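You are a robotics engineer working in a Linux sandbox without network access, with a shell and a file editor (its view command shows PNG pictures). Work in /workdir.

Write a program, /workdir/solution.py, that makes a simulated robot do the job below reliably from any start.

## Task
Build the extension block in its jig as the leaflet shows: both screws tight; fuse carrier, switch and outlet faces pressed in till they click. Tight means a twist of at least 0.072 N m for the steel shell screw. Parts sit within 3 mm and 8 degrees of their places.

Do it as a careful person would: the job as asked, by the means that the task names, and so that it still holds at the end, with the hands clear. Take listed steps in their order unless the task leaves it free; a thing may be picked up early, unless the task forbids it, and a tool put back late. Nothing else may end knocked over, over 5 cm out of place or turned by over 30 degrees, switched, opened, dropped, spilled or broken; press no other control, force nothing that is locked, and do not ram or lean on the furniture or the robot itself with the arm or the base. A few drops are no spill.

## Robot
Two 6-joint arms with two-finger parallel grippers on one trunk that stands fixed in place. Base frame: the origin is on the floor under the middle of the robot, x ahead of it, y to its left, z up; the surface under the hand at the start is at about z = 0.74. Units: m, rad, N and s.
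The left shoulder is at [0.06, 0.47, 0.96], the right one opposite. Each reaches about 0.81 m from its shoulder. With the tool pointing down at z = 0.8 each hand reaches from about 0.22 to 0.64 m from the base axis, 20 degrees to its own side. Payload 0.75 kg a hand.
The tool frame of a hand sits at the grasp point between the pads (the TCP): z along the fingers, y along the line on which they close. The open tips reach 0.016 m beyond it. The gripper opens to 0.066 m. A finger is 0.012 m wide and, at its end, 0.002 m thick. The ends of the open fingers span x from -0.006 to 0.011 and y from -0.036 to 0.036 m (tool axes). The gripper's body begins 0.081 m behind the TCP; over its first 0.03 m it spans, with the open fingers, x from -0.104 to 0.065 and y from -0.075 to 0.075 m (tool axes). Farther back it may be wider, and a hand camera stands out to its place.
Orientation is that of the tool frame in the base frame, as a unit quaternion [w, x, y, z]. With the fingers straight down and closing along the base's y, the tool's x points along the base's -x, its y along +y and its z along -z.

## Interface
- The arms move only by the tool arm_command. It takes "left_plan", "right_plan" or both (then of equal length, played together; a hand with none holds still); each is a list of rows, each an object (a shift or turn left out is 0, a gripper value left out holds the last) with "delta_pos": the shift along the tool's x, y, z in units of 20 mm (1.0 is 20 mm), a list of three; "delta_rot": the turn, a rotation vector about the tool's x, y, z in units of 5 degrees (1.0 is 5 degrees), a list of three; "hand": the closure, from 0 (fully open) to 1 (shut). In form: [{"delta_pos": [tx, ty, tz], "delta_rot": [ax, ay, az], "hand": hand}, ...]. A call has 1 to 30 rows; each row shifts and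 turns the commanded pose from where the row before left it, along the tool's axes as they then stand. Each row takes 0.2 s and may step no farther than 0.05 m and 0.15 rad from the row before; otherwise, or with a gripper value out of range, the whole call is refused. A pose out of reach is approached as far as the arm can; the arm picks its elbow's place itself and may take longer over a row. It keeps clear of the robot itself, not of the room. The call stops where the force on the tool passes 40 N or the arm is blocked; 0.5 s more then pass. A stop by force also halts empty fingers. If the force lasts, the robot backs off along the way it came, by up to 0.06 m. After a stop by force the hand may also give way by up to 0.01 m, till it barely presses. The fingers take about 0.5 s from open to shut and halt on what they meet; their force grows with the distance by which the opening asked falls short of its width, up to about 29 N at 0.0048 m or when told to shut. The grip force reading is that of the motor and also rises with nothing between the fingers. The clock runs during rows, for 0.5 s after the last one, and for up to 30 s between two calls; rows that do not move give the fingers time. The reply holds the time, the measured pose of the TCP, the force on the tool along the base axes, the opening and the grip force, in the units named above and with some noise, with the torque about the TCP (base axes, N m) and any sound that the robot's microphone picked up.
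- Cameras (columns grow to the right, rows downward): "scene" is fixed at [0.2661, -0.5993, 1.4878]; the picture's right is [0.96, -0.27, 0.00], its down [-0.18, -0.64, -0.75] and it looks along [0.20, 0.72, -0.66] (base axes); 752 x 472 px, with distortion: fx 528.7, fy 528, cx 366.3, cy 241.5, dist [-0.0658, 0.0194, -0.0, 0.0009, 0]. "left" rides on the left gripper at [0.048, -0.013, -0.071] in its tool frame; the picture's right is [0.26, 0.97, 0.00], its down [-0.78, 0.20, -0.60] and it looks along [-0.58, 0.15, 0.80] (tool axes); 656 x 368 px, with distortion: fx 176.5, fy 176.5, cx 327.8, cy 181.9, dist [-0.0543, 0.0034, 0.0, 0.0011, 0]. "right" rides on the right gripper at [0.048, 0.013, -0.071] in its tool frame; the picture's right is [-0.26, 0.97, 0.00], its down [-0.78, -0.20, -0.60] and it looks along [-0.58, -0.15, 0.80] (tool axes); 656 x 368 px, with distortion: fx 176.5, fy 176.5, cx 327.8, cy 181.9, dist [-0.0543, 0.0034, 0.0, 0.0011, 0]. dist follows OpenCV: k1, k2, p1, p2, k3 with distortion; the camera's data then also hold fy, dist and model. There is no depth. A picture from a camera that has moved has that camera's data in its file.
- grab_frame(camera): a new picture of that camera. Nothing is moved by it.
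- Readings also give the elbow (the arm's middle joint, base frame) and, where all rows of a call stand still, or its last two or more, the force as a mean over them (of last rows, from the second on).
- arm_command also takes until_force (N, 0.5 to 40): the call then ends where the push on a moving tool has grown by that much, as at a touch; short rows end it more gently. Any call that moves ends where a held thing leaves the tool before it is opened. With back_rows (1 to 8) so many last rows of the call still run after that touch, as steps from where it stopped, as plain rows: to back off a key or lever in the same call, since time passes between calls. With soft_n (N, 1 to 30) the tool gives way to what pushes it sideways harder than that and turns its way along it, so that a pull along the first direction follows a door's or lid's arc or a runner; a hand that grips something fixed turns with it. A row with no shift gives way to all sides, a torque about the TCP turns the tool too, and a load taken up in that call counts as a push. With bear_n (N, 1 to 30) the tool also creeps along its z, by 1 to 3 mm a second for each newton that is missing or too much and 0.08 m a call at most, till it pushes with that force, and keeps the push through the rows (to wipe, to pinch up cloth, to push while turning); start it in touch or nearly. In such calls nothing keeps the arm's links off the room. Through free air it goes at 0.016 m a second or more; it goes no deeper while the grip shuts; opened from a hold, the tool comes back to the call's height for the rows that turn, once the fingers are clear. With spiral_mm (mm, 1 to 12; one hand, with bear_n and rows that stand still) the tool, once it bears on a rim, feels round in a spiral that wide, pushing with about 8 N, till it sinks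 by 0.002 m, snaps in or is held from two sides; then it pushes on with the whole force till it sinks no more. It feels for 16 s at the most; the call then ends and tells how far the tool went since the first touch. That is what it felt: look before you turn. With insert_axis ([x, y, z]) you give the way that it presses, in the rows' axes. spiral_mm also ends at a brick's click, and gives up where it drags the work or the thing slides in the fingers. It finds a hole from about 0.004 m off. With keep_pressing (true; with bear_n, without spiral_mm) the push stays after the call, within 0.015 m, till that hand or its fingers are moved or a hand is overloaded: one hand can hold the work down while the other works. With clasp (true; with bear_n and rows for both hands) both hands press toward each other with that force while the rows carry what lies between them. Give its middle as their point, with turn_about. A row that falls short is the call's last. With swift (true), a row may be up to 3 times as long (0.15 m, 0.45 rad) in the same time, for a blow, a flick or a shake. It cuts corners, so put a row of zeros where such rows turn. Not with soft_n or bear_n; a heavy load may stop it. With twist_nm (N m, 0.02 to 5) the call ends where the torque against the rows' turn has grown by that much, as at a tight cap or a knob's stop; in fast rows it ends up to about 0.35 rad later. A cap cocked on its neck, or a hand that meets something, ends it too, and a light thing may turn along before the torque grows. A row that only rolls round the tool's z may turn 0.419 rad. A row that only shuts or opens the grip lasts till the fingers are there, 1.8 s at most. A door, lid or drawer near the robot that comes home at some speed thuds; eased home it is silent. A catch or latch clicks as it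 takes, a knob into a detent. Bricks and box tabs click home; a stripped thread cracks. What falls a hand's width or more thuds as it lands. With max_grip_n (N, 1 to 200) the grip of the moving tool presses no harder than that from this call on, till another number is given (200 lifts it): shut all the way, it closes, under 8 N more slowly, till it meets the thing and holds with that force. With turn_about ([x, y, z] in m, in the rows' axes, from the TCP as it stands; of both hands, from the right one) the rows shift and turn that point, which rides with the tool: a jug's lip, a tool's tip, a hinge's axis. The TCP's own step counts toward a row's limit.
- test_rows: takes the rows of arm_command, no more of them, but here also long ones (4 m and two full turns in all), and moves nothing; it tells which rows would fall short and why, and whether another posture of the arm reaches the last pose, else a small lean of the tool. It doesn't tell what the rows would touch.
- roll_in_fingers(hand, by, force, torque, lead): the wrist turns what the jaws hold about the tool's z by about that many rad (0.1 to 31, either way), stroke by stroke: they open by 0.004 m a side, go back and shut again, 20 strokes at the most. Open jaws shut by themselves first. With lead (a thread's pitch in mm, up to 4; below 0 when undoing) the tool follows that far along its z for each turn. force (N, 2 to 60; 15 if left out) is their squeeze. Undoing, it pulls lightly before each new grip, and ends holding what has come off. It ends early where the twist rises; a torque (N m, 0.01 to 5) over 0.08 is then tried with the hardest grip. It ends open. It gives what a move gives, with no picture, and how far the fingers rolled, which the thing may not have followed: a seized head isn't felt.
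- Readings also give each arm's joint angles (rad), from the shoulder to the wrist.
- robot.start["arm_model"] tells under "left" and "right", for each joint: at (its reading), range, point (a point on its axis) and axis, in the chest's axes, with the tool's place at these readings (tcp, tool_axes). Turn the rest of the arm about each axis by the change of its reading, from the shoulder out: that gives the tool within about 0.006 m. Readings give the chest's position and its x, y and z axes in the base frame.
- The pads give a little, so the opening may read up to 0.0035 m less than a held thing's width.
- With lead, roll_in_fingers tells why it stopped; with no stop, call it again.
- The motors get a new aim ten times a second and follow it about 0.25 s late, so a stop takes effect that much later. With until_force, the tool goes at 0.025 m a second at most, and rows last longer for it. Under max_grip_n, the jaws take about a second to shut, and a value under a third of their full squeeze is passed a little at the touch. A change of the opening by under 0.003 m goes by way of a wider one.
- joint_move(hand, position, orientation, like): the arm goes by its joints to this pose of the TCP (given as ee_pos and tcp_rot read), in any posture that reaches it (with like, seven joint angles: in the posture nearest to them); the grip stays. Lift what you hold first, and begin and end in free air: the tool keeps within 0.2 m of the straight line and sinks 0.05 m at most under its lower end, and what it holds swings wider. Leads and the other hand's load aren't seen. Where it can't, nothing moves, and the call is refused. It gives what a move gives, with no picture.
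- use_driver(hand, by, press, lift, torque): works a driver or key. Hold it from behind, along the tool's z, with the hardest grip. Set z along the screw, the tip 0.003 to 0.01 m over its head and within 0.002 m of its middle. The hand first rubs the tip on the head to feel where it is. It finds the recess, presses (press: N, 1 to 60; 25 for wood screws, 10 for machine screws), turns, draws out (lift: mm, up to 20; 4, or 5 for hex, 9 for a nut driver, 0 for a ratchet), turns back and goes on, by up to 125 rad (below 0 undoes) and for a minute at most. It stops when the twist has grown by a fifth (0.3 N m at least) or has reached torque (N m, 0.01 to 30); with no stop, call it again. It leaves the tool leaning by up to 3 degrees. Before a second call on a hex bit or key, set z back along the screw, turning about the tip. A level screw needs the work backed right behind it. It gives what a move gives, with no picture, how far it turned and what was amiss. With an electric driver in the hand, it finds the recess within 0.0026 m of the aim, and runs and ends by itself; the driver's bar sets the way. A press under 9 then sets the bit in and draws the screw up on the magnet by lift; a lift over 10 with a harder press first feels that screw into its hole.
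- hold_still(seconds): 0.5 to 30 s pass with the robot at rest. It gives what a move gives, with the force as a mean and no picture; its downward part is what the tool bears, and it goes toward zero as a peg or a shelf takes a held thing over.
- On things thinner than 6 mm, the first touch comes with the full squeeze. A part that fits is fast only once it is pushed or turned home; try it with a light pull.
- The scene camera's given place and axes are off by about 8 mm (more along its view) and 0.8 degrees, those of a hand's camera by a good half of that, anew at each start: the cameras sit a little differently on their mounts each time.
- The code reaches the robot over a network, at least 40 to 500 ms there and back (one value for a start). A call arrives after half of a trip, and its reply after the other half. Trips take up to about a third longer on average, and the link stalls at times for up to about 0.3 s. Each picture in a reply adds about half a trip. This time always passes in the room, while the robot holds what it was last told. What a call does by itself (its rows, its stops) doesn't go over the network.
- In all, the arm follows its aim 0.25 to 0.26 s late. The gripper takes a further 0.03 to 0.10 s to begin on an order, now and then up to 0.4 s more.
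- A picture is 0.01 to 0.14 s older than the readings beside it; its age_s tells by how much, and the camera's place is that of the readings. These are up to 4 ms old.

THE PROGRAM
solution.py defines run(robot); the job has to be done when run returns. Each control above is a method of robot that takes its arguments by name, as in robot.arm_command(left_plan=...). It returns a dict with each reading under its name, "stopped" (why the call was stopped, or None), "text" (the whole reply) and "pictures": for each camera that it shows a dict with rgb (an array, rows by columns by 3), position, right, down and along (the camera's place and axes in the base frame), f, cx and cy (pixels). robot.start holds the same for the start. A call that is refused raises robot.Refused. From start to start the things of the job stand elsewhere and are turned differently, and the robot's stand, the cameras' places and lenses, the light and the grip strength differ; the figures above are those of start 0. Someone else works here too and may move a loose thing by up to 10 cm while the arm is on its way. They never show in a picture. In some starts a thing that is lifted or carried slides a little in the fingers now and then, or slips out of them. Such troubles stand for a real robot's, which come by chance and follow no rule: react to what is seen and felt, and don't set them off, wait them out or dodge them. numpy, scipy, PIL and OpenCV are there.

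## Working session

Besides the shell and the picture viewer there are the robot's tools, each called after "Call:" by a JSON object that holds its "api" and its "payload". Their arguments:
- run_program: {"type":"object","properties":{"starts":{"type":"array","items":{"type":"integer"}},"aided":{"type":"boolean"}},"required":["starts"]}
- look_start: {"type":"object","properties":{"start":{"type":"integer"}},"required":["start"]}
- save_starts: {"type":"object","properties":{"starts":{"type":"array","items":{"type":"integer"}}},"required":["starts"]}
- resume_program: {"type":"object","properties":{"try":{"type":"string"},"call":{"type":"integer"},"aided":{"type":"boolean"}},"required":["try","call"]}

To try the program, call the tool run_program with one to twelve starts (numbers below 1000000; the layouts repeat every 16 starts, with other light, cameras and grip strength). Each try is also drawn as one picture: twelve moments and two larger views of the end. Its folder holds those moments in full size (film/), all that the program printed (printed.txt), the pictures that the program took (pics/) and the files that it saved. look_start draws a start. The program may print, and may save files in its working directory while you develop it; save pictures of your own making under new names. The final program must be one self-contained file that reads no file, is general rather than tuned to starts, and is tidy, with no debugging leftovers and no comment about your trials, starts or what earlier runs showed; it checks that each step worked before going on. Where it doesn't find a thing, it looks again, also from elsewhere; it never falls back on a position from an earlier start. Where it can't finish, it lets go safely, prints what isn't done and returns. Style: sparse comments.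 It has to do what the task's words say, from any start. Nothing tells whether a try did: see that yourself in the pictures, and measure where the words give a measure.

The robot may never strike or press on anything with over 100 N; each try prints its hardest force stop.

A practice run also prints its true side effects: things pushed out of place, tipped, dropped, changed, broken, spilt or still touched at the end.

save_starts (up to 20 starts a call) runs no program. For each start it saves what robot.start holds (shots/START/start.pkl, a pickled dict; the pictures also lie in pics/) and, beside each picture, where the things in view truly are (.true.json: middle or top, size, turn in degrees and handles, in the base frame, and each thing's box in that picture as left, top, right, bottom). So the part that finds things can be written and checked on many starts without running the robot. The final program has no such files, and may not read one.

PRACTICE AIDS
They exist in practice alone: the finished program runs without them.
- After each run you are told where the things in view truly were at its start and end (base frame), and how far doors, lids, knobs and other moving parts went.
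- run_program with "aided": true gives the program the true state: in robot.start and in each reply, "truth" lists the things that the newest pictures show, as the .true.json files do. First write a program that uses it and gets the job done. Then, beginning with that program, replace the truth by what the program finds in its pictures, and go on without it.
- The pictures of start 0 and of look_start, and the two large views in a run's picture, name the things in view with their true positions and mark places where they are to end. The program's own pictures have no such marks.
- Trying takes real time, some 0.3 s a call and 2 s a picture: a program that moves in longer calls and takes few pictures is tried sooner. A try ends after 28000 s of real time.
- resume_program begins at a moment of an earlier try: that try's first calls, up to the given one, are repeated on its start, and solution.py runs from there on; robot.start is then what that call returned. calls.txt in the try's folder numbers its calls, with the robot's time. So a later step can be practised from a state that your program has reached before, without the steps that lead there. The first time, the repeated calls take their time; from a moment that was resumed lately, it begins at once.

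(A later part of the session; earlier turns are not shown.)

```bash
cd /workdir; cat src/40_arm.py src/50_survey.py
```

```text
# ---------------------------------------------------------------- one arm

class Trouble(Exception):
    """A step did not work out; the caller retries."""


class Lost(Trouble):
    """The part is not where it was thought to be."""


OPEN, PAD_GIVE = .066, .0012
STIFFNESS = np.array([65, 200, 200, 40, 200, 13])
PARKED = {side: pose(downward(np.pi), [.27, sign * .47, 1.09]) for side, sign in (('left', 1), ('right', -1))}


def quaternion_pose(position, q):
    w, v = q[0], np.array(q[1:], float)
    return pose(rot(unit(v) * 2 * np.arctan2(norm(v), w)), position)


def camera_pose(picture):
    u, _, vt = np.linalg.svd(np.array([picture['right'], picture['down'], picture['along']]).T)
    return pose(u @ vt, picture['position'])


def between(A, B, step, turn=.08):
    """Poses on the straight way from A to B, without A."""
    way = gap(A, B)
    n = int(max(1, np.ceil(norm(way[:3]) / step), np.ceil(norm(way[3:]) / turn)))
    return [nudged(A, way * k / n) for k in range(1, n + 1)]


class Arm:
    """Poses are true ones: the readings plus the joint offsets that the calibration finds."""

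    def __init__(self, robot, side):
        self.robot, self.side, self.clicked = robot, side, False
        self.offset = self.usual_offset = np.zeros(6)
        self.read(robot.start)
        self.aim, self.goal = self.read_pose, self.q
        self.heading = self.slack = self.lag = np.zeros(6)
        self.opening, self.part, self.widths = OPEN, None, (0, 0)
        self.picture = robot.start['pictures'][side]
        self.given_mount = inv(self.read_pose) @ camera_pose(self.picture)
        self.mount = self.seen_mount = self.given_mount
        self.masks, self.mat_colour = {}, None

    def read(self, reply):
        self.reply = reply
        self.read_pose = quaternion_pose(reply[self.side + '_ee_pos'], reply[self.side + '_tcp_rot'])
        self.width = reply[self.side + '_gripper_width']
        self.listen(reply)

    def listen(self, reply):
        for sound in re.findall(r'snap|pop', ' '.join(re.findall(r'heard: .*', reply.get('text', '')))):
            self.clicked = sound == 'snap'

    @property
    def q(self):
        return inverse(self.side, self.read_pose) + self.offset

    @property
    def T(self):
        return forward(self.side, self.q)

    def correct(self, offset):
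        self.goal, self.offset = self.goal - self.offset + offset, offset

    def holds(self, tolerance=.0025):
        return self.widths[0] - tolerance < self.width + PAD_GIVE < self.widths[1] + tolerance

    def shut(self, least, most=0, rows=5):
        """Shuts the fingers on something that should be of this width, or of a width in this range."""
        self.stay(rows, opening=0)
        self.widths = least, max(least, most)
        self.opening = self.widths[1]

    def points(self):
        load = [apply(inv(self.part.grip), self.part.kind.skin)] if self.part else []
        return np.vstack([hand_points(self.opening), *load])

    def friction(self, q):
        """How far each joint's command has to lead it."""
        reach = np.hypot(*(chain(self.side, q)[2] - SHOULDER[self.side])[:2])
        band = .003 + .02 * reach
        return np.array([0, .005 - band, -.0065, 0, 0, 0]) + self.heading * [.0046, band, .0065, .0035, .003, .006]

    def send(self, aims, hand=None, **options):
        """Plays commanded poses; returns why the arm stopped early, if it did."""
        steps = []
        for T in aims:
            steps += between(steps[-1] if steps else self.aim, T, .047, .145)
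        for first in range(0, len(steps), 30):
            rows = []
            for T in steps[first:first + 30]:
                move, self.aim = inv(self.aim) @ T, T
                rows.append({'delta_pos': (move[:3, 3] / .02).tolist(), 'delta_rot': (rotvec(move) / (5 * DEG)).tolist()})
                if hand is not None:
                    rows[-1]['hand'] = float(hand)
            self.read(self.robot.arm_command(**{self.side + '_plan': rows}, **options))
            if self.reply['stopped']:
                self.aim, self.goal = self.read_pose, self.q
                return self.reply['stopped']
            if 'out of reach' in self.reply['text']:
                self.aim, self.goal = self.command(self.q), self.q
                return 'out of reach'

    def command(self, q, push=(0, 0, 0)):
        """The pose to ask for: each joint is led by its friction and by the force to be exerted."""
        lead = jacobian(self.side, q, forward(self.side, q)[:3, 3])[:3].T @ push / STIFFNESS
        return forward(self.side, q - self.offset + self.friction(q) + self.lag + lead)

    def play(self, path, opening=None, force=(0, 0, 0), **options):
        aims = []
        for q in path:
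            self.slack = np.clip(self.slack + (q - self.goal) / 5e-4, -1, 1)
            self.heading, self.goal = np.where(np.abs(self.slack) == 1, self.slack, self.heading), q
            aims.append(self.command(q, force))
        if opening is not None:
            self.opening = opening
        return self.send(aims, None if opening is None else 1 - opening / OPEN, **options)

    def move(self, *poses, step=.012, fine=False, **options):
        return self.play(self.line(*poses, step=step, fine=fine), **options)

    def stay(self, rows, **options):
        return self.play([self.goal] * rows, **options)

    def settle(self):
        """Goes on from where the arm is; the waist rests in the middle of its friction."""
        self.goal = self.q
        self.heading, self.slack = self.heading * [0, 1, 1, 1, 1, 1], self.slack * [0, 1, 1, 1, 1, 1]

    def relax(self):
        """Goes on from where the arm is, with all joints in the middle of their friction, where none creeps."""
        self.goal = self.q
        self.heading = self.slack = np.zeros(6)

    def reset(self):
        """The commanded pose drifts and cannot be read; after a move by the joints it is the measured one."""
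        self.relax()
        self.lag = np.zeros(6)
        T = self.read_pose
        with contextlib.suppress(self.robot.Refused):
            self.read(self.robot.joint_move(hand=self.side, position=T[:3, 3].tolist(),
                                            orientation=np.roll(Rotation.from_matrix(T[:3, :3]).as_quat(), 1).tolist(),
                                            like=list(self.reply[self.side + '_joint angles'])))
            self.aim, self.goal = self.read_pose, self.q

    def trim(self):
        """Learns from how far the free arm has missed its goal."""
        self.lag = np.clip(self.lag + (self.goal - self.q) * [0, .8, .6, .6, .6, .6], -.02, .02)
        self.settle()

    def feel_down(self, most):
        """Sinks in small steps until the hand no longer follows; tells whether it met something."""
        heights = [self.T[2, 3]]
        for _ in range(round(most / .002) + 2):
            self.move(shifted(forward(self.side, self.goal), -.002 * Z), fine=True)
            heights.append(self.T[2, 3])
            if len(heights) > 2 and heights[-3] - heights[-1] < .0011:
                note('   felt', (np.diff(heights) * 1e3).round(1))  #D
                return True

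    def without_waist(self, T):
        """T swung about the fingertips into the arm's present plane, since the waist only moves in jerks."""
        tips, wrist, waist = apply(T, .022 * Z), apply(T, -HAND * Z), self.goal[0]
        for _ in range(2):
            swing = level(waist + np.pi / 2) @ (wrist - SHOULDER[self.side]) / (wrist - tips)[2]
            T = nudged(T, np.r_[0, 0, 0, level(waist) * swing], tips)
            wrist = apply(T, -HAND * Z)
        return T

    def line(self, *poses, step=.012, fine=False, start=None):
        ends = [forward(self.side, self.goal) if start is None else start]
        ends += [self.without_waist(T) if fine else T for T in poses]
        return [inverse(self.side, T) for a, b in zip(ends, ends[1:]) for T in between(a, b, step)]

    def sweep(self, q0, q1, step=.012):
        """The straight way in joint space, without its start."""
        probes = [forward(self.side, q) for q in np.linspace(q0, q1, 5)]
        steps = np.array([gap(a, b) for a, b in zip(probes, probes[1:])])
        n = int(np.ceil(4 * max(norm(steps[:, :3]).max(), norm(steps[:, 3:]).max() * .15, 1e-6) / step))
        return np.linspace(q0, q1, n + 1)[1:]

    def raised(self, q, height):
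        T = forward(self.side, q)
        T[2, 3] = max(T[2, 3], height)
        inward = unit((SHOULDER[self.side] - T[:3, 3]) * [1, 1, 0])
        for pull in np.arange(0, .2, .01):
            if inverse(self.side, shifted(T, inward * pull))[2] > .6:
                break
        return np.clip(inverse(self.side, shifted(T, inward * pull)), LOWEST, HIGHEST)

    def route(self, goal, obstacles, margin):
        """Joint positions between which the straight ways to the goal are free, or None."""
        points, start = self.points(), self.goal
        ends = [(obstacles.arm_clearance(self.side, q, points), forward(self.side, q)[:3, 3]) for q in (start, goal)]

        def free(q):
            tip = forward(self.side, q)[:3, 3]
            need = min(margin, *(clearance - .002 + .1 * norm(tip - end) for clearance, end in ends))
            return obstacles.arm_clearance(self.side, q, points) > need

        def clear(*way):
            return all(free(q) for a, b in zip(way, way[1:]) for path in [self.sweep(a, b)]
                       for k in (2, 0, 1, 3) for q in path[k::4])

        low = max(end[2] for _, end in ends)
        for via in [[]] + [[self.raised(start, z), self.raised(goal, z)] for z in (low + .025, .88, .94, 1.02) if z > low]:
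            if clear(start, *via, goal):
                return [start, *via, goal]
        trees = [[start]], [[goal]]
        for k in range(500):
            own, other = trees[k % 2], trees[1 - k % 2]
            way = own[RANDOM.integers(len(own))]
            step = (RANDOM.normal(size=6) + [0, 0, 1, 0, 0, 0]) * [.04, .04, .04, .2, .2, .4] * RANDOM.uniform(.2, 1.3)
            q = inverse(self.side, nudged(forward(self.side, way[-1]), step))
            if allowed(q) and norm(q - way[-1]) < 1.5 and clear(way[-1], q):
                own.append(way + [q])
                rest = min(other, key=lambda end: norm(end[-1] - q) - 5 * forward(self.side, end[-1])[2, 3])
                if clear(q, rest[-1]):
                    way = (own[-1] + rest[::-1])[::1 - 2 * (k % 2)]
                    for i in range(len(way) - 2, 0, -1):
                        if clear(way[i - 1], way[i + 1]):
                            del way[i]
                    return way

    def paced(self, way, obstacles):
        """One joint position for each row; slow where there is little room."""
        points, rows = self.points(), []
        for a, b in zip(way, way[1:]):
            path = np.vstack([a, self.sweep(a, b)])
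            poses = [forward(self.side, q) for q in path]
            steps = np.array([gap(P, Q) for P, Q in zip(poses, poses[1:])])
            speed = np.clip([.7 * obstacles.arm_clearance(self.side, q, points) for q in path[1:]], .012, .036)
            time = np.r_[0, np.cumsum(np.maximum(norm(steps[:, :3]), norm(steps[:, 3:]) * .27) / speed + 1e-6)]
            ticks = np.linspace(0, time[-1], int(time[-1]) + 2)[1:]
            rows += [a + (b - a) * share for share in np.interp(ticks, time, np.linspace(0, 1, len(time)))] + [b]
        return rows

    def look(self):
        reply = self.robot.grab_frame(camera=self.side)
        self.picture = reply['pictures'][self.side]
        self.listen(reply)
        return self.view()

    def view(self):
        view = View(self.picture, np.eye(4))
        view.arm, view.width = self, self.width
        view.read_q = inverse(self.side, camera_pose(self.picture) @ inv(self.given_mount))
        self.locate(view)
        key = round(self.width / MM)
        if key not in self.masks:
            self.masks[key] = hand_mask(view, self.seen_mount, key * MM)
        view.range = self.masks[key]
        return view

    def locate(self, view):
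        view.tool = forward(self.side, view.read_q + self.offset)
        view.T = view.tool @ self.mount

    def find_camera(self, pictures):
        self.seen_mount, score = find_mount([View(p, self.given_mount) for p in pictures], self.width)
        self.mount, self.masks = self.seen_mount, {}
        return score


# ---------------------------------------------------------------- finding the board, calibrating, looking around

USUAL_JIG = at(550, 20, 752, -90 * DEG)
AREA = ((-320, 320), (-285, 190))
DOUBT = np.r_[np.tile([.025] * 3 + [.06] * 3 + [.0006] * 3 + [.004] * 3, 2), .1, .1, .002, .1]


def find_mat(view):
    """The jig's pose from one picture, without more than a rough idea of where it stands."""
    cell = 8
    xs, ys = np.arange(-520, 521, cell), np.arange(-380, 301, cell)
    ground = np.stack([*np.meshgrid(xs, ys), np.zeros((len(ys), len(xs)))], -1) * MM
    fits = []
    for yaw in np.arange(-12, 13, 4) * DEG:
        frame = USUAL_JIG @ at(yaw=yaw)
        points = apply(frame, ground)
        green = np.where(sample(view.channel('green'), view.project(points)) > .06, 1., -1.) * view.sees(points)
        inner, outer = (cv2.boxFilter(green, -1, ((MAT[2] + rim) // cell | 1, (MAT[3] + rim) // cell | 1), normalize=False)
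                        for rim in (0, 80))
        score = (3 * inner - 2 * outer) - 1e3 * (norm(ground - [0, MAT[1] * MM, 0]) > .2)
        row, column = np.unravel_index(score.argmax(), score.shape)
        fits.append((score.max(), frame @ at(xs[column], ys[row] - MAT[1])))
    results = []
    for _, T in sorted(fits, key=lambda f: -f[0])[:3]:
        results.append(fit([MAT_SHAPE], T, [view], (25, 25, 15, 4, 4, 4), (24, 18, 12, 8, 5, 3)))
    return max(results, key=lambda r: r.score)


class Survey:
    """Keeps the arms calibrated against the board and plans where to look from."""

    def __init__(self, robot):
        self.arms = {side: Arm(robot, side) for side in SHOULDER}
        self.jig = self.home = USUAL_JIG
        self.views, self.solution = [], np.zeros(len(DOUBT))
        self.leaflet, self.leaflet_doubt = at(20, 110, -6), 110

    def furniture(self, sunk=0):
        home, jig, half = self.home, self.jig, 212 + self.leaflet_doubt
        return ([STAND, block(home, (-900, 900), (-300, 500), (-100, -BOARD_THICKNESS - sunk), name='bench'),
                 block(home @ self.leaflet, (-half, half), (0, 195), (-6, 0), name='leaflet'),
                 block(home @ self.leaflet @ pose(LEAN), (-half, half), (0, 30), (0, 300), name='leaflet'),
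                 block(home @ pose(LEAN, (0, .105, -.006)), (360, 800), (0, 30), (0, 300), name='leaflet'),
                 block(home @ pose(LEAN, (0, .1, -.006)), (-770, -330), (0, 30), (0, 300), name='leaflet'),
                 block(home, (312, 850), (-170, 80), (-12, 0), name='neighbour'),
                 block(home, (350, 850), (-170, 80), (0, 40), name='neighbour'),
                 block(home, (-770, -330), (-150, 50), (-12, 0), name='neighbour'),
                 block(home, (-770, -348), (-150, 50), (0, 42), name='neighbour'),
                 around(jig, box(*BOARD, -20, -sunk), 'board')]
                + driver(home, 334, 24) + driver(jig, 237, -107)
                + [around(jig, solid, 'fixture') for solid in STOPS + FIXTURES[:2]])

    def obstacles(self):
        return Obstacles(self.furniture() + [block(self.jig, (-300, 330), (-280, 130), (0, 35))])

    def nearest_arm(self, point):
        return min(self.arms.values(), key=lambda arm: norm(point - SHOULDER[arm.side]))

    def park(self, but=None, margin=.02):
        for arm in self.arms.values():
            if arm is not but and norm(arm.T[:3, 3] - PARKED[arm.side][:3, 3]) > .05:
                self.travel(arm, inverse(arm.side, PARKED[arm.side]), None, margin)

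    def go(self, arm, goal, opening=None, margin=.02):
        self.park(arm, margin)
        self.travel(arm, goal, opening, margin)

    def travel(self, arm, goal, opening, margin):
        arm.correct(arm.usual_offset)
        obstacles = self.obstacles()
        way = arm.route(goal, obstacles, margin)
        if way is None:
            raise Trouble('no free way')
        arm.lag = np.zeros(6)
        if arm.play(arm.paced(way, obstacles), opening):
            raise Trouble('the arm was stopped on its way')

    def adopt(self, x):
        """x: joint offsets, camera mounts and the jig's pose, each in units of its doubt."""
        self.solution, x = x, x * DOUBT
        for arm, own in zip(self.arms.values(), x[:24].reshape(2, 12)):
            arm.usual_offset, arm.mount = own[:6], nudged(arm.seen_mount, own[6:], .016 * Z)
            arm.correct(arm.usual_offset)
        self.jig = self.home = nudged(USUAL_JIG, np.r_[x[24:27], 0, 0, x[27]])
        for view in self.views:
            view.arm.locate(view)

    def slopes(self):
        """How the jig moves, as each view has it, with the calibration's unknowns."""
        x, jig, cameras, columns = self.solution, self.jig, [view.T for view in self.views], []
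        for change in np.eye(len(x)) * .01:
            self.adopt(x + change)
            columns.append([gap(jig, T @ inv(view.T) @ self.jig) * 100 for T, view in zip(cameras, self.views)])
        self.adopt(x)
        return np.transpose(columns, (1, 2, 0))

    def calibrate(self, spans):
        """Brings the mat's and the lower shell's edges into place in all views at once."""
        slopes = self.slopes()
        for span in spans:
            terms = []
            for view, slope in zip(self.views, slopes):
                for shape in [MAT_SHAPE] + [LOWER] * (span < 7):
                    edges = shape.edges(self.jig, view)
                    if len(edges.points) > 5:
                        J, *rest = edge_terms(view, shape, self.jig, edges, span, self.jig[:3, 3])
                        terms.append((J @ slope, *rest))
            self.adopt(self.solution + pull_to_edges(terms, span, np.eye(len(DOUBT)) * 4, self.solution)[0])

    def start_from(self, view, jig):
        """Makes the calibration agree with the jig as the newest view shows it."""
        seen, weight = inv(view.T) @ jig, certainty((1, 1, 1, .5, .5, .5))
        for _ in range(3):
            slopes = self.slopes()
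            info = np.eye(len(DOUBT)) + sum(slope.T @ weight @ slope for slope in slopes)
            pull = slopes[-1].T @ weight @ gap(self.jig, view.T @ seen)
            self.adopt(self.solution + np.linalg.solve(info, pull - self.solution))

    def first_look(self, arm):
        sign = np.sign(SHOULDER[arm.side][1])
        for x, y, z, yaw, pitch in ((.44, .13, 1.05, 0, -25), (.4, .05, 1.08, 0, -35), (.36, .15, 1.08, 180, 0),
                                    (.45, .2, 1.08, -40, -30)):
            goal = inverse(arm.side, pose(downward(sign * yaw * DEG, pitch * DEG), [x, sign * y, z]))
            self.go(arm, goal, OPEN)
            pictures = [arm.picture]
            arm.look()
            arm.find_camera(pictures + [arm.picture])
            view = arm.view()
            found = find_mat(view)
            if found.score > .5:
                self.views.append(view)
                self.start_from(view, found.T)
                return self.calibrate((6, 4, 3))
        raise Trouble('the work board was not found')

    def sight(self, arm, q, points, obstacles):
        """Pixels per millimetre with which the camera would show each point."""
        view = View(arm.picture, forward(arm.side, q) @ arm.mount)
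        view.range = arm.masks[min(arm.masks, key=lambda key: abs(key * MM - arm.opening))]
        offset = view.T[:3, 3] - points
        sharp = view.K[0, 0] * MM / norm(offset) * np.sqrt(np.maximum(unit(offset)[:, 2], 0)) * view.sees(points)
        good = sharp > 0
        if good.any():
            sharp[good] *= ~obstacles.hide(view.T[:3, 3], points[good])
        return sharp

    def viewpoints(self, arm, targets, distances, count, margin):
        """Random free arm positions that have one of the targets in view."""
        obstacles, points, found = self.obstacles(), arm.points(), []
        for _ in range(40 * count):
            R = rot(level(RANDOM.uniform(0, 360) * DEG) * RANDOM.uniform(0, 38) * DEG)
            R = R @ downward(RANDOM.uniform(0, 360) * DEG)
            eye = arm.mount[:3, 3] + unit(Z + X * RANDOM.uniform(-.3, .1)) * RANDOM.uniform(*distances)
            q = inverse(arm.side, pose(R, targets[RANDOM.integers(len(targets))] - R @ eye))
            if allowed(q) and q[2] > .6 and q[4] > .5 and obstacles.arm_clearance(arm.side, q, points) > margin:
                found.append(q)
                if len(found) == count:
                    break
        return found

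    def tour(self, arm, points, count, distances, margin):
        """Goes to the places that show the points best, each from more than one side; yields at each."""
        options = self.viewpoints(arm, points, distances, 20 + 18 * count, margin)
        if not options:
            return
        screens = Obstacles([b for b in self.obstacles().blocks if b.name in ('driver', 'shell', 'neighbour')])
        sights = np.minimum([self.sight(arm, q, points, screens) for q in options], .136 / distances[0]) ** 2
        sides = unit(np.array([(forward(arm.side, q) @ arm.mount)[:3, 3] for q in options]) - points.mean(0))
        best, fresh, chosen = np.zeros((2, len(points))), np.ones(len(options)), []
        for _ in range(min(count, len(options))):
            gain = (np.maximum(sights - best[0], 0) + .6 * (np.clip(sights, best[1], best[0]) - best[1]) + .1 * sights)
            k = np.argmax((gain.sum(1) + 1e-6) * fresh)
            chosen.append(options[k])
            best = np.sort(np.vstack([best, sights[k]]), 0)[:0:-1]
            fresh *= np.minimum(norm(sides - sides[k]) / .6, 1)
        while chosen:
            q = chosen.pop(int(np.argmin([norm((q - arm.goal) * [3, 3, 2, 1, 1, 1]) for q in chosen])))
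            try:
                self.go(arm, q, OPEN, .85 * margin)
            except Trouble:
                continue
            yield

    def tour_half(self, arm):
        xs, ys = (np.arange(low + 20, high, 40) for low, high in AREA)
        points = apply(self.home, np.array([[x, y, 0] for x in xs for y in ys]) * MM)
        mine = norm(points - SHOULDER[arm.side]) < norm(points - SHOULDER[arm.side] * [1, -1, 1]) + .05
        return self.tour(arm, points[mine], 7, (.16, .32), .04)

    def find_leaflet(self):
        shifts, fits = lattice((180, 48, 0), 4) @ self.home[:3, :3].T, []
        for yaw in -4, 0, 4:
            T = self.home @ at(0, 140, -6, yaw * DEG)
            T = shifted(T, shifts[edge_match(LEAFLET, T, self.views, shifts, 2., 60).argmax()])
            fits.append(fit([LEAFLET], T, self.views, (4, 4, 1, .5, .3, 3), (6, 4, 3)))
        found = max(fits, key=lambda found: found.score)
        note('leaflet', found.score, ((inv(self.home) @ found.T)[:3, 3] * 1e3).round())  #D
        if found.score > .4:
            self.leaflet, self.leaflet_doubt = inv(self.home) @ found.T, 0

    def scan(self):
        """Looks at the whole work area from several sides with both hands, calibrating on the way."""
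        for arm in self.arms.values():
            self.first_look(arm)
            for done, _ in enumerate(self.tour_half(arm)):
                self.views.append(arm.look())
                self.calibrate((16, 10, 6) if done < 3 else (8, 4))
        self.calibrate((4, 3, 2, 1.5))
        self.find_leaflet()
```

```bash
cd /workdir; cat src/55_finding.py
```

```text
# ---------------------------------------------------------------- finding the parts

# Red over green, blue over green and brightness, as logarithms relative to the mat: their means and spreads.
COLOURS = {
    'mat': ((0, 0, 0), (.045, .035, .45)),
    'bench': ((.26, -.02, .35), (.035, .027, .25)),
    'shade': ((.28, -.04, -.45), (.04, .035, .35)),
    'wood': ((.42, -.27, .1), (.08, .07, .4)),
    'white': ((.23, .02, .72), (.035, .027, .17)),
    'grey': ((.21, .07, -.2), (.04, .035, .33)),
    'slate': ((.23, .06, -.65), (.035, .03, .17)),
    'black': ((.17, .03, -1.1), (.09, .08, .3)),
    'red': ((1.2, -.05, -.5), (.3, .1, .5)),
    'blue': ((-.25, .45, -.1), (.17, .1, .5)),
    'pink': ((.44, .06, .45), (.06, .04, .35)),
    'brass': ((.33, -.65, -.6), (.1, .17, .5)),
}


def tints(view):
    logs = cv2.GaussianBlur(np.log(view.rgb + np.float32(8)), (0, 0), .6)
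    raw = cv2.transform(logs, np.array([[1, -1, 0], [0, -1, 1], [1 / 3] * 3]))
    few = raw[::3, ::3][view.range[::3, ::3] > 0]
    if view.arm.mat_colour is None:
        view.arm.mat_colour = np.median(few[(few[:, 0] < -.07) & (few[:, 1] < .05)], 0)
    mat = few[(np.abs(few - view.arm.mat_colour) < (.06, .06, .6)).all(1)]
    return raw - (np.median(mat, 0) if len(mat) > 300 else view.arm.mat_colour)


def speckle(tint):
    """How much each pixel's surroundings are colourless and vary in every direction, as a screw's do."""
    gy, gx = np.gradient(tint[..., 2])
    a, b, c = (cv2.GaussianBlur(product, (0, 0), 1.5) for product in (gx * gx, gx * gy, gy * gy))
    least = np.maximum((a + c) / 2 - np.hypot((a - c) / 2, b), 0)
    return least / (least + .03 ** 2) / (1 + ((tint[..., 0] - .22) / .1) ** 4 + ((tint[..., 1] - .03) / .08) ** 4)


def chance(view, colours):
    """A picture of how likely each pixel has one of the colours, from 0 to 255."""
    if 'mat' not in view.cache:
        tint = tints(view)
        odds = {name: 1 / (1 + cv2.transform((tint - np.float32(mean)) ** 2, np.array([spread]) ** -2.) / 6) ** 4
                for name, (mean, spread) in COLOURS.items()}
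        total = sum(odds.values()) + 1e-5
        view.cache.update({name: (255 * part / total).astype(np.uint8) for name, part in odds.items()})
        view.cache['redness'] = np.clip(150 * (tint[..., 0] + .5), 0, 255).astype(np.uint8)
    if colours == ['steel'] and 'steel' not in view.cache:
        view.cache['steel'] = (255 * speckle(tints(view))).astype(np.uint8)
    return sum(view.cache[name] for name in colours)


def masked(view, solids, behind=False):
    """The view with the given convex solids blanked out, or only what lies behind them."""
    view = copy.copy(view)
    view.range = view.range.copy()
    for points in solids:
        offset = points - view.T[:3, 3]
        if (offset @ view.T[:3, 2] > .33 * norm(offset)).any():
            hull, cover = cv2.convexHull(view.project(points).round().astype(np.int32)), np.zeros(view.range.shape, np.uint8)
            cv2.polylines(cv2.fillConvexPoly(cover, hull, 1), [hull], True, 1, 3)
            np.minimum(view.range, np.int16(behind * norm(offset.mean(0)[:2]) / MM), view.range, where=cover > 0)
    return view


def presence(kind, views, points):
    """How well the views agree that each point (an array of rows and columns) has the kind's colour."""
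    total, weight = 0, 2.5
    for view in views:
        uv = view.project(points)
        near = view.sees(points, uv) * .32 / norm(points - view.T[:3, 3]) ** 2
        total = total + near * sample(chance(view, kind.colours), uv, cv2.INTER_LINEAR) / 255
        weight = weight + near
    return total / weight


def peaks(kind, image, cell):
    """Where a map of the kind's colour looks like the kind seen from above."""
    if kind is not UPPER:
        return cv2.GaussianBlur(image, (0, 0), .15 * kind.size / cell)
    best = 0
    for yaw in np.arange(0, 360, 6) * DEG:
        kernel = np.zeros((65, 65))
        for points, sign in (kind.inner, 1), (kind.outer, -1):
            index = (points @ rot(Z * yaw).T / cell).round().astype(int) + 32
            np.add.at(kernel, (index[:, 1], index[:, 0]), sign / len(points))
        best = np.maximum(best, cv2.filter2D(cv2.GaussianBlur(image, (0, 0), .8), -1, kernel))
    return best


def agreement(kind, T, views):
    """How much more of the kind's colour lies within its outline than around it; likewise the redness of its patches."""
    sums = np.zeros((4, 2))
    for view in views:
        ray = unit(apply(T, kind.middle) - view.T[:3, 3])
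        u = unit(np.cross(ray, T[:3, np.argmax(kind.high - kind.low)] + 1e-3))
        axes = np.array([u, np.cross(ray, u)])
        flat = (kind.outer @ T[:3, :3].T) @ axes.T
        grid = np.stack(np.meshgrid(*np.linspace(flat.min(0), flat.max(0), 36).T), -1).reshape(-1, 2)
        points = apply(T, kind.middle) + grid @ axes
        points = points[view.sees(points)]
        if len(points) < 30:
            continue
        origin = apply(inv(T), view.T[:3, 3])
        rays = unit(apply(inv(T), points) - origin)
        depth = kind.shape.cast(origin, rays)[0]
        uv, weight = view.project(points)[None], norm(origin) ** -2
        groups = [(depth < 9, depth == 9, kind.colours)]
        if kind.patches:
            hits = (origin + rays * depth[:, None]) / MM
            on = np.any([((hits > patch.min(0)) & (hits < patch.max(0))).all(1) for patch in kind.patches], 0)
            groups.append((on, ~on & (depth < 9), ['redness']))
        for k, (inside, outside, colours) in enumerate(groups):
            values = sample(chance(view, colours), uv, cv2.INTER_LINEAR)[0] / 255
            sums[2 * k:2 * k + 2] += [[weight * values[where].sum(), weight * where.sum()] for where in (inside, outside)]
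    means = sums[:, 0] / (sums[:, 1] + 1e-9)
    return means[0] - means[1], np.clip((means[2] - means[3]) / kind.contrast, -.3, 1)


def best_of(fits):
    return max(fits, key=lambda found: found.worth, default=None)


def flat_poses(kind):
    if kind is SCREW:
        return [np.eye(3), rot(Y * 81.5 * DEG), rot(Y * np.pi)]
    sides = [rot(X * np.pi / 2), rot(Y * np.pi / 2)] + [rot(-X * np.pi / 2), rot(-Y * np.pi / 2)] * (kind is SLEEVE)
    return [np.eye(3), rot(X * np.pi)] + sides[:{FACE: 0, UPPER: 0, STRIP: 1}.get(kind, 4)]


class Finder(Survey):
    def __init__(self, robot):
        super().__init__(robot)
        self.parts = []

    def resting(self, kind, R, spots):
        """The heights of a part's middle at which it touches the board or the bench."""
        rims = np.vstack([fill(*zip(solid.min(0), solid.max(0)), 14 if kind.size < .1 else 30) for solid in
                          kind.shape.solids]) * MM if kind is not SCREW else kind.shape.corners
        points = (rims - kind.middle) @ np.swapaxes(R, -1, -2) + (spots * [1, 1, 0])[..., None, :]
        ground = self.jig[2, 3] - BOARD_THICKNESS * MM * (inside_board(apply(inv(self.jig), points)) < .0025)
        return (ground - points[..., 2]).max(-1)

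    def guesses(self, kind, views, spot, loose):
        """Poses near the spot that fill the space of the kind's colour, found by random climbing."""
        cell = np.clip(kind.size / 50, .0015, .004)
        reach = .62 * kind.size + .014
        low = np.r_[spot[:2] - reach, self.jig[2, 3] - .013]
        shape = (np.array([2 * reach, 2 * reach, .08 if loose else .058]) / cell).astype(int)
        cells = low + cell * np.moveaxis(np.indices(shape), 0, -1)
        volume = presence(kind, views, cells.reshape(shape[0], -1, 3)).reshape(shape)
        probes = np.vstack([kind.inner, kind.outer])
        weights = np.r_[np.full(len(kind.inner), 1 / len(kind.inner)), np.full(len(kind.outer), -1 / len(kind.outer))]

        def rate(R, p):
            rest = self.resting(kind, R, p)
            p[..., 2] = np.maximum(p[..., 2], rest) if loose else rest
            index = np.clip((probes @ np.swapaxes(R, -1, -2) + (p - low)[..., None, :]) / cell + .5, 0, shape - 1)
            return volume[tuple(np.moveaxis(index.astype(int), -1, 0))] @ weights

        def turns(vectors):
            return Rotation.from_rotvec(vectors.reshape(-1, 3)).as_matrix().reshape(*vectors.shape, 3)

        flats = flat_poses(kind)
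        tips = flats + [np.eye(3)] * 2 + flats[1:] * loose
        sector = np.tile(np.arange(4), len(tips))
        tilting = np.repeat(np.arange(len(tips)) >= len(flats), 4)
        lean = np.c_[tilting, tilting, 0 * tilting][:, None] * min(.45, .025 / kind.size)
        size = (len(sector), 70, 3)
        R = (turns(RANDOM.normal(size=size) * lean)
             @ turns(Z * (sector[:, None, None] + RANDOM.random(size)[..., :1]) * np.pi / 2) @ np.repeat(tips, 4, 0)[:, None])
        p = spot + RANDOM.normal(size=size) * (.003 + .06 * kind.size)
        for scale in np.geomspace(1, .1, 10):
            score = rate(R, p)
            pick = np.arange(len(R)), score.argmax(1)
            R, p, score = R[pick], p[pick], score[pick]
            noise = RANDOM.normal(size=(2, len(R), 24, 3)) * scale * (np.arange(24) > 0)[:, None]
            found = sorted(zip(score, tilting, R, p), key=lambda entry: .03 * entry[1] - entry[0])
            R = turns(noise[0] * (lean * .5 + Z * min(.35, .03 / kind.size))) @ R[:, None]
            p = p[:, None] + noise[1] * (.003 + .03 * kind.size)
        poses = []
        for score, tilted, R, p in found:
            T = pose(R, p - R @ kind.middle)
            if score > max(.7 * found[0][0], .05) and not any(
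                    norm(gap(T, other @ twin)[3:]) < .25 and flat != tilted for other, flat in poses for twin in kind.twins):
                poses.append((T, not tilted))
        return poses[:8]

    def weigh(self, kind, T, flat, views, spread=None):
        """Fits a guess to the edges and rates it."""
        spread = spread or ((3, 3, .6, .3, .3, 8) if flat else (3, 3, 2, 8, 8, 8))
        found = fit([kind.shape], T, views, spread, (3, 2, 1.5), pivot=kind.middle)
        found.colour, patch = agreement(kind, found.T, views)
        found.flat = flat
        found.worth = (found.score + .7 * found.colour + .3 * patch + .02 * np.round(found.T[2, 2])
                       + (.15 if kind is SCREW else .1) * flat)
        return found

    def flat_guesses(self, kind, views, spot):
        """For each way of lying flat near the spot, the poses whose edges match best."""
        for tip in flat_poses(kind):
            options = []
            for yaw in np.arange(0, 360 / (len(kind.twins) if abs(tip[2, 2]) > .9 else 1), min(15, .6 / kind.size)) * DEG:
                R, middles = rot(Z * yaw) @ tip, spot + lattice((9, 9, 0), 1.5)
                middles[:, 2] = self.resting(kind, R, middles)
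                T = pose(R, spot - R @ kind.middle)
                match = edge_match(kind.shape, T, views, middles - spot, 1.2)
                options.append((match.max(), shifted(T, middles[match.argmax()] - spot)))
            options.sort(key=lambda option: -option[0])
            yield from [T for _, T in options[:3]]

    def leaning_guesses(self, kind, T):
        centre = apply(T, kind.middle)
        for angle, way in itertools.product((15, 32), np.arange(0, 360, 45) * DEG):
            R = rot(level(way) * angle * DEG) @ T[:3, :3]
            yield pose(R, np.r_[centre[:2], max(centre[2], self.resting(kind, R, centre))] - R @ kind.middle)

    def identify(self, kind, views, spot, loose=False, misses=()):
        """The best pose for a part of the kind near the spot, or None; poses at which a grip has failed count less."""
        points = spot + lattice([kind.size * .4 / MM] * 2 + [0], kind.size * .4 / MM)
        sights = [view.sees(points).mean() ** 2 / norm(view.T[:3, 3] - spot) for view in views]
        views = [views[k] for k in np.argsort(sights)[::-1] if sights[k] > .1][:7]
        if len(views) < 2:
            return None

        def rate(T, flat):
            found = self.weigh(kind, T, flat, views if kind is SCREW else views[:4])
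            found.worth -= .08 * sum(norm(apply(found.T, kind.middle) - miss) < .005 for miss in misses)
            return found

        best = best_of([rate(T, flat) for T, flat in self.guesses(kind, views, spot, loose)])
        if best and .35 < best.worth < 1.25 and kind is not UPPER:
            centre = apply(best.T, kind.middle)
            best = best_of([best] + [rate(T, True) for T in self.flat_guesses(kind, views[:3], centre)])
            propped = loose or abs(inside_board(apply(inv(self.jig), centre))) < kind.size / 2
            for _ in range(2):
                if propped and best.worth < 1.12 and kind is not SCREW:
                    best = best_of([best] + [rate(T, False) for T in self.leaning_guesses(kind, best.T)])
        if best and self.walls().distances(apply(best.T, kind.middle[None])).min() > .004 + .1 * kind.size:
            return best

    def walls(self, parts=()):
        return Obstacles([b for b in self.furniture() if b.name in ('leaflet', 'neighbour')] + [p.block() for p in parts]
                         + [block(self.home, (-770, BENCH_END), (-400, 400), (-12, 40))])

    def screened(self, kind, views, others, spot=None):
        """The views without what could be taken for the kind, unless it lies under the spot."""
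        solids = [solid for part in others for solid in part.solids() if part.kind is kind or kind in (SLEEVE, SCREW)]
        if kind in (UPPER, SLEEVE, SCREW):
            solids += [apply(self.jig, solid * MM) for solid in (slab(220, 56, 6, 0, 18), box(-100, 0, 10, 10, 0, 27),
                                                                 box(79, 0, 10, 10, 0, 27))]
        solids += [apply(self.jig, LABEL * MM)] * (kind is SCREW)
        if spot is not None:
            solids = [solid for solid in solids if not ((solid.min(0) < spot) & (spot < solid.max(0)))[:2].all()]
        tall = [apply(frame, solid * MM) for frame, x, y in ((self.jig, 237, -107), (self.home, 334, 24))
                for solid in (box(x, y, 30, 30, 0, 58), box(x, y, 32, 32, 108, 208))]
        views = [masked(masked(view, solids), tall, True) for view in views]
        for view in views:
            view.board = inv(self.jig)
        return views

    def detect(self, kind, views, others, count, loose=False, margin=-12):
        """The likeliest parts of a kind in the views, the best first."""
        cell = 2 if kind is SCREW else 4
        xs, ys = (np.arange(low - margin, high + margin, cell) for low, high in AREA)
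        ground = apply(self.home, np.stack([*np.meshgrid(xs, ys), np.zeros((len(ys), len(xs)))], -1) * MM)
        ground[..., 2] -= BOARD_THICKNESS * MM * (inside_board(apply(inv(self.jig), ground)) < 0)
        views, found = self.screened(kind, views, others), []
        heights = {SCREW: (.004, .017), UPPER: (.011, .022)}.get(kind, (.012,)) + (.025, .034) * loose
        layers = [peaks(kind, presence(kind, views, ground + Z * h), cell * MM) for h in heights]
        score, layer = np.max(layers, 0), np.argmax(layers, 0)
        walls = self.walls(others)
        for _ in range(count + 10):
            peak = np.unravel_index(score.argmax(), score.shape)
            spot = ground[peak] + Z * heights[layer[peak]]
            if score[peak] < .05 or sum(f.worth > kind.sure for f in found) >= count or len(found) > count + 3:
                break
            score[norm(ground - ground[peak]) < .008 + .25 * kind.size] = 0
            best = self.identify(kind, views, spot, loose) if walls.distances(spot[None]).min() > -.002 else None
            if best:
                found.append(best)
            if best and best.worth > kind.sure - .25:
                views = [masked(view, Part(kind, best.T).solids()) for view in views]
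                score[norm((ground - apply(best.T, kind.middle))[..., :2]) < .5 * kind.size] = 0
        return sorted(found, key=lambda f: -f.worth)

    def shell(self):
        return CLOSED if any(part.kind is UPPER and part.seat is not None for part in self.parts) else LOWER

    def look(self, arm, exact=False, again=False):
        """A close picture, in which the board, or the shell alone, tells where the hand truly is."""
        view = arm.look()
        if arm.part:
            arm.part.T = view.tool @ inv(arm.part.grip)
        clear = [masked(view, [solid for part in self.parts if part.kind is not UPPER or part.seat is None
                               for solid in part.solids()])]
        shell, pivot, T = self.shell(), apply(inv(self.jig), apply(view.tool, .02 * Z)), self.jig
        exact = exact and len(shell.edges(T, clear[0]).points) > 150
        if not (exact and again):
            T = fit([MAT_SHAPE], T, clear, (2, 2, 1.2, .25, .25, .25), (8, 5), pivot=pivot).T
            found = fit([MAT_SHAPE, shell], T, clear, (1.5, 1.5, 1, .2, .2, .2), (4, 3, 2), pivot=pivot)
            T = found.T
        if exact:
            shifts = lattice((2, 2, 1) if again else (6, 6, 2), 1)
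            T = shifted(T, shifts[(edge_match(shell, T, clear, shifts, 1., 200) - (norm(shifts) / .04) ** 2).argmax()])
            found = fit([shell], T, clear, (2, 2, 2, .6, .6, .6), (3, 2, 1.5, 1.5, 1.2), pivot=pivot)
            T = found.T
        arm.correct(wrap(inverse(arm.side, self.jig @ inv(T) @ view.tool) - view.read_q))
        before = view.tool  #D
        arm.locate(view)
        note('   look', found.score, int(found.count), (gap(before, view.tool) * 1e3).round(1))  #D
        picture(view, [(MAT_SHAPE, self.jig), (shell, self.jig)], 'look')  #D
        return view

    def others(self, part):
        return [other for other in self.parts if other is not part]

    def inspect(self, spot, reach, distances):
        """Pictures of a spot's surroundings from three sides."""
        arm = self.nearest_arm(spot)
        points = np.r_[spot[:2], self.jig[2, 3] + .008] + lattice((reach, reach, 0), reach / 2)
        return [self.look(arm) for _ in self.tour(arm, points, 3, distances, .03)]

    def examine(self, part, spot, loose):
        """Identifies the part from close by; a doubtful fit gets more pictures."""
        kind, views = part.kind, []
        spot = np.r_[spot[:2], min(spot[2], self.jig[2, 3] + .025)]
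        for _ in range(2):
            views += self.inspect(spot, 400 * kind.size + 8, (.12 + .3 * kind.size, .17 + .3 * kind.size))
            found = self.identify(kind, self.screened(kind, views, self.others(part), spot), spot, loose, part.misses)
            note('  find', kind.name, found and (found.worth, found.score, found.colour), found and DEV.robot.err(kind, found.T))  #D
            [picture(view, [(kind.shape, found.T)], 'find') for view in views[-3:] if found]  #D
            if not found:
                break
            spot = apply(found.T, kind.middle)
            if not kind.sure - .35 < found.worth < kind.sure - .05:
                break
        return found, views

    def find(self, part, views=(), spots=None):
        """Looks for a part until close pictures confirm it: where it was, then around there, then everywhere."""
        kind, views, loose = part.kind, list(views), not views
        spots, tried, fits = [part.centre] if spots is None else spots, [], []
        for scope in 'near', 'wide', None:
            for spot in spots:
                found, close = self.examine(part, spot, loose)
                if found and found.worth > kind.sure - .13:
                    return part.place(found.T)
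                views, tried, fits = views + close, tried + [spot], fits + [found] * bool(found)
            if scope == 'near':
                views += self.inspect(part.centre, 120, (.17, .28))
            elif fits and best_of(fits).worth > kind.sure - .25:
                break
            elif scope == 'wide':
                views = [self.look(arm) for arm in self.arms.values() for _ in self.tour_half(arm)]
            spots = [apply(found.T, kind.middle) for found in self.detect(kind, views, self.others(part), 1, loose, 0)
                     if found.worth > kind.sure - .45] if scope else []
            spots = [spot for spot in spots if all(norm(spot - old) > .008 for old in tried)][:2 + (scope == 'wide')]
        if not fits or best_of(fits).worth < kind.sure - .35:
            raise Trouble(f'the {kind.name} was not found')
        part.place(best_of(fits).T)

    def take_stock(self):
        doubts = []
        for kind in FACE, FUSE, SWITCH, STRIP, UPPER, SLEEVE, SCREW:
            count = len(kind.seats)
            found = self.detect(kind, self.views, self.parts, count)
            spare = [apply(f.T, kind.middle) for f in found[count:count + 2]]
            for k in range(count):
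                part = Part(kind, found[k].T if k < len(found) else self.jig @ at(*FREE_MIDDLE))
                self.parts.append(part)
                note('stock', kind.name, k < len(found) and (round(found[k].worth, 2), found[k].flat), DEV.robot.err(kind, part.T))  #D
                if k >= len(found) or found[k].worth < kind.sure or part.T[2, 2] < .99:
                    doubts.append((part, [part.centre] + spare))
        for view in self.views:
            view.cache.clear()
        for part, spots in doubts:
            with contextlib.suppress(Trouble):
                self.find(part, self.views, spots)
        self.views = []

    def review(self, parts):
        """Looks whether the loose parts still lie where they did, and finds those that don't."""
        loose, views = [part for part in parts if part.seat is None], []
        for arm in self.arms.values():
            points = np.array([part.centre for part in loose if self.nearest_arm(part.centre) is arm])
            if len(points):
                views += [self.look(arm) for _ in self.tour(arm, points, min(1 + len(points) // 2, 3), (.18, .3), .04)]
        for part in loose:
            seen = agreement(part.kind, part.T, self.screened(part.kind, views, self.others(part), part.centre))[0]
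            note('review', part.kind.name, seen, DEV.robot.err(part.kind, part.T))  #D
            if seen < .12:
                with contextlib.suppress(Trouble):
                    self.find(part)
```

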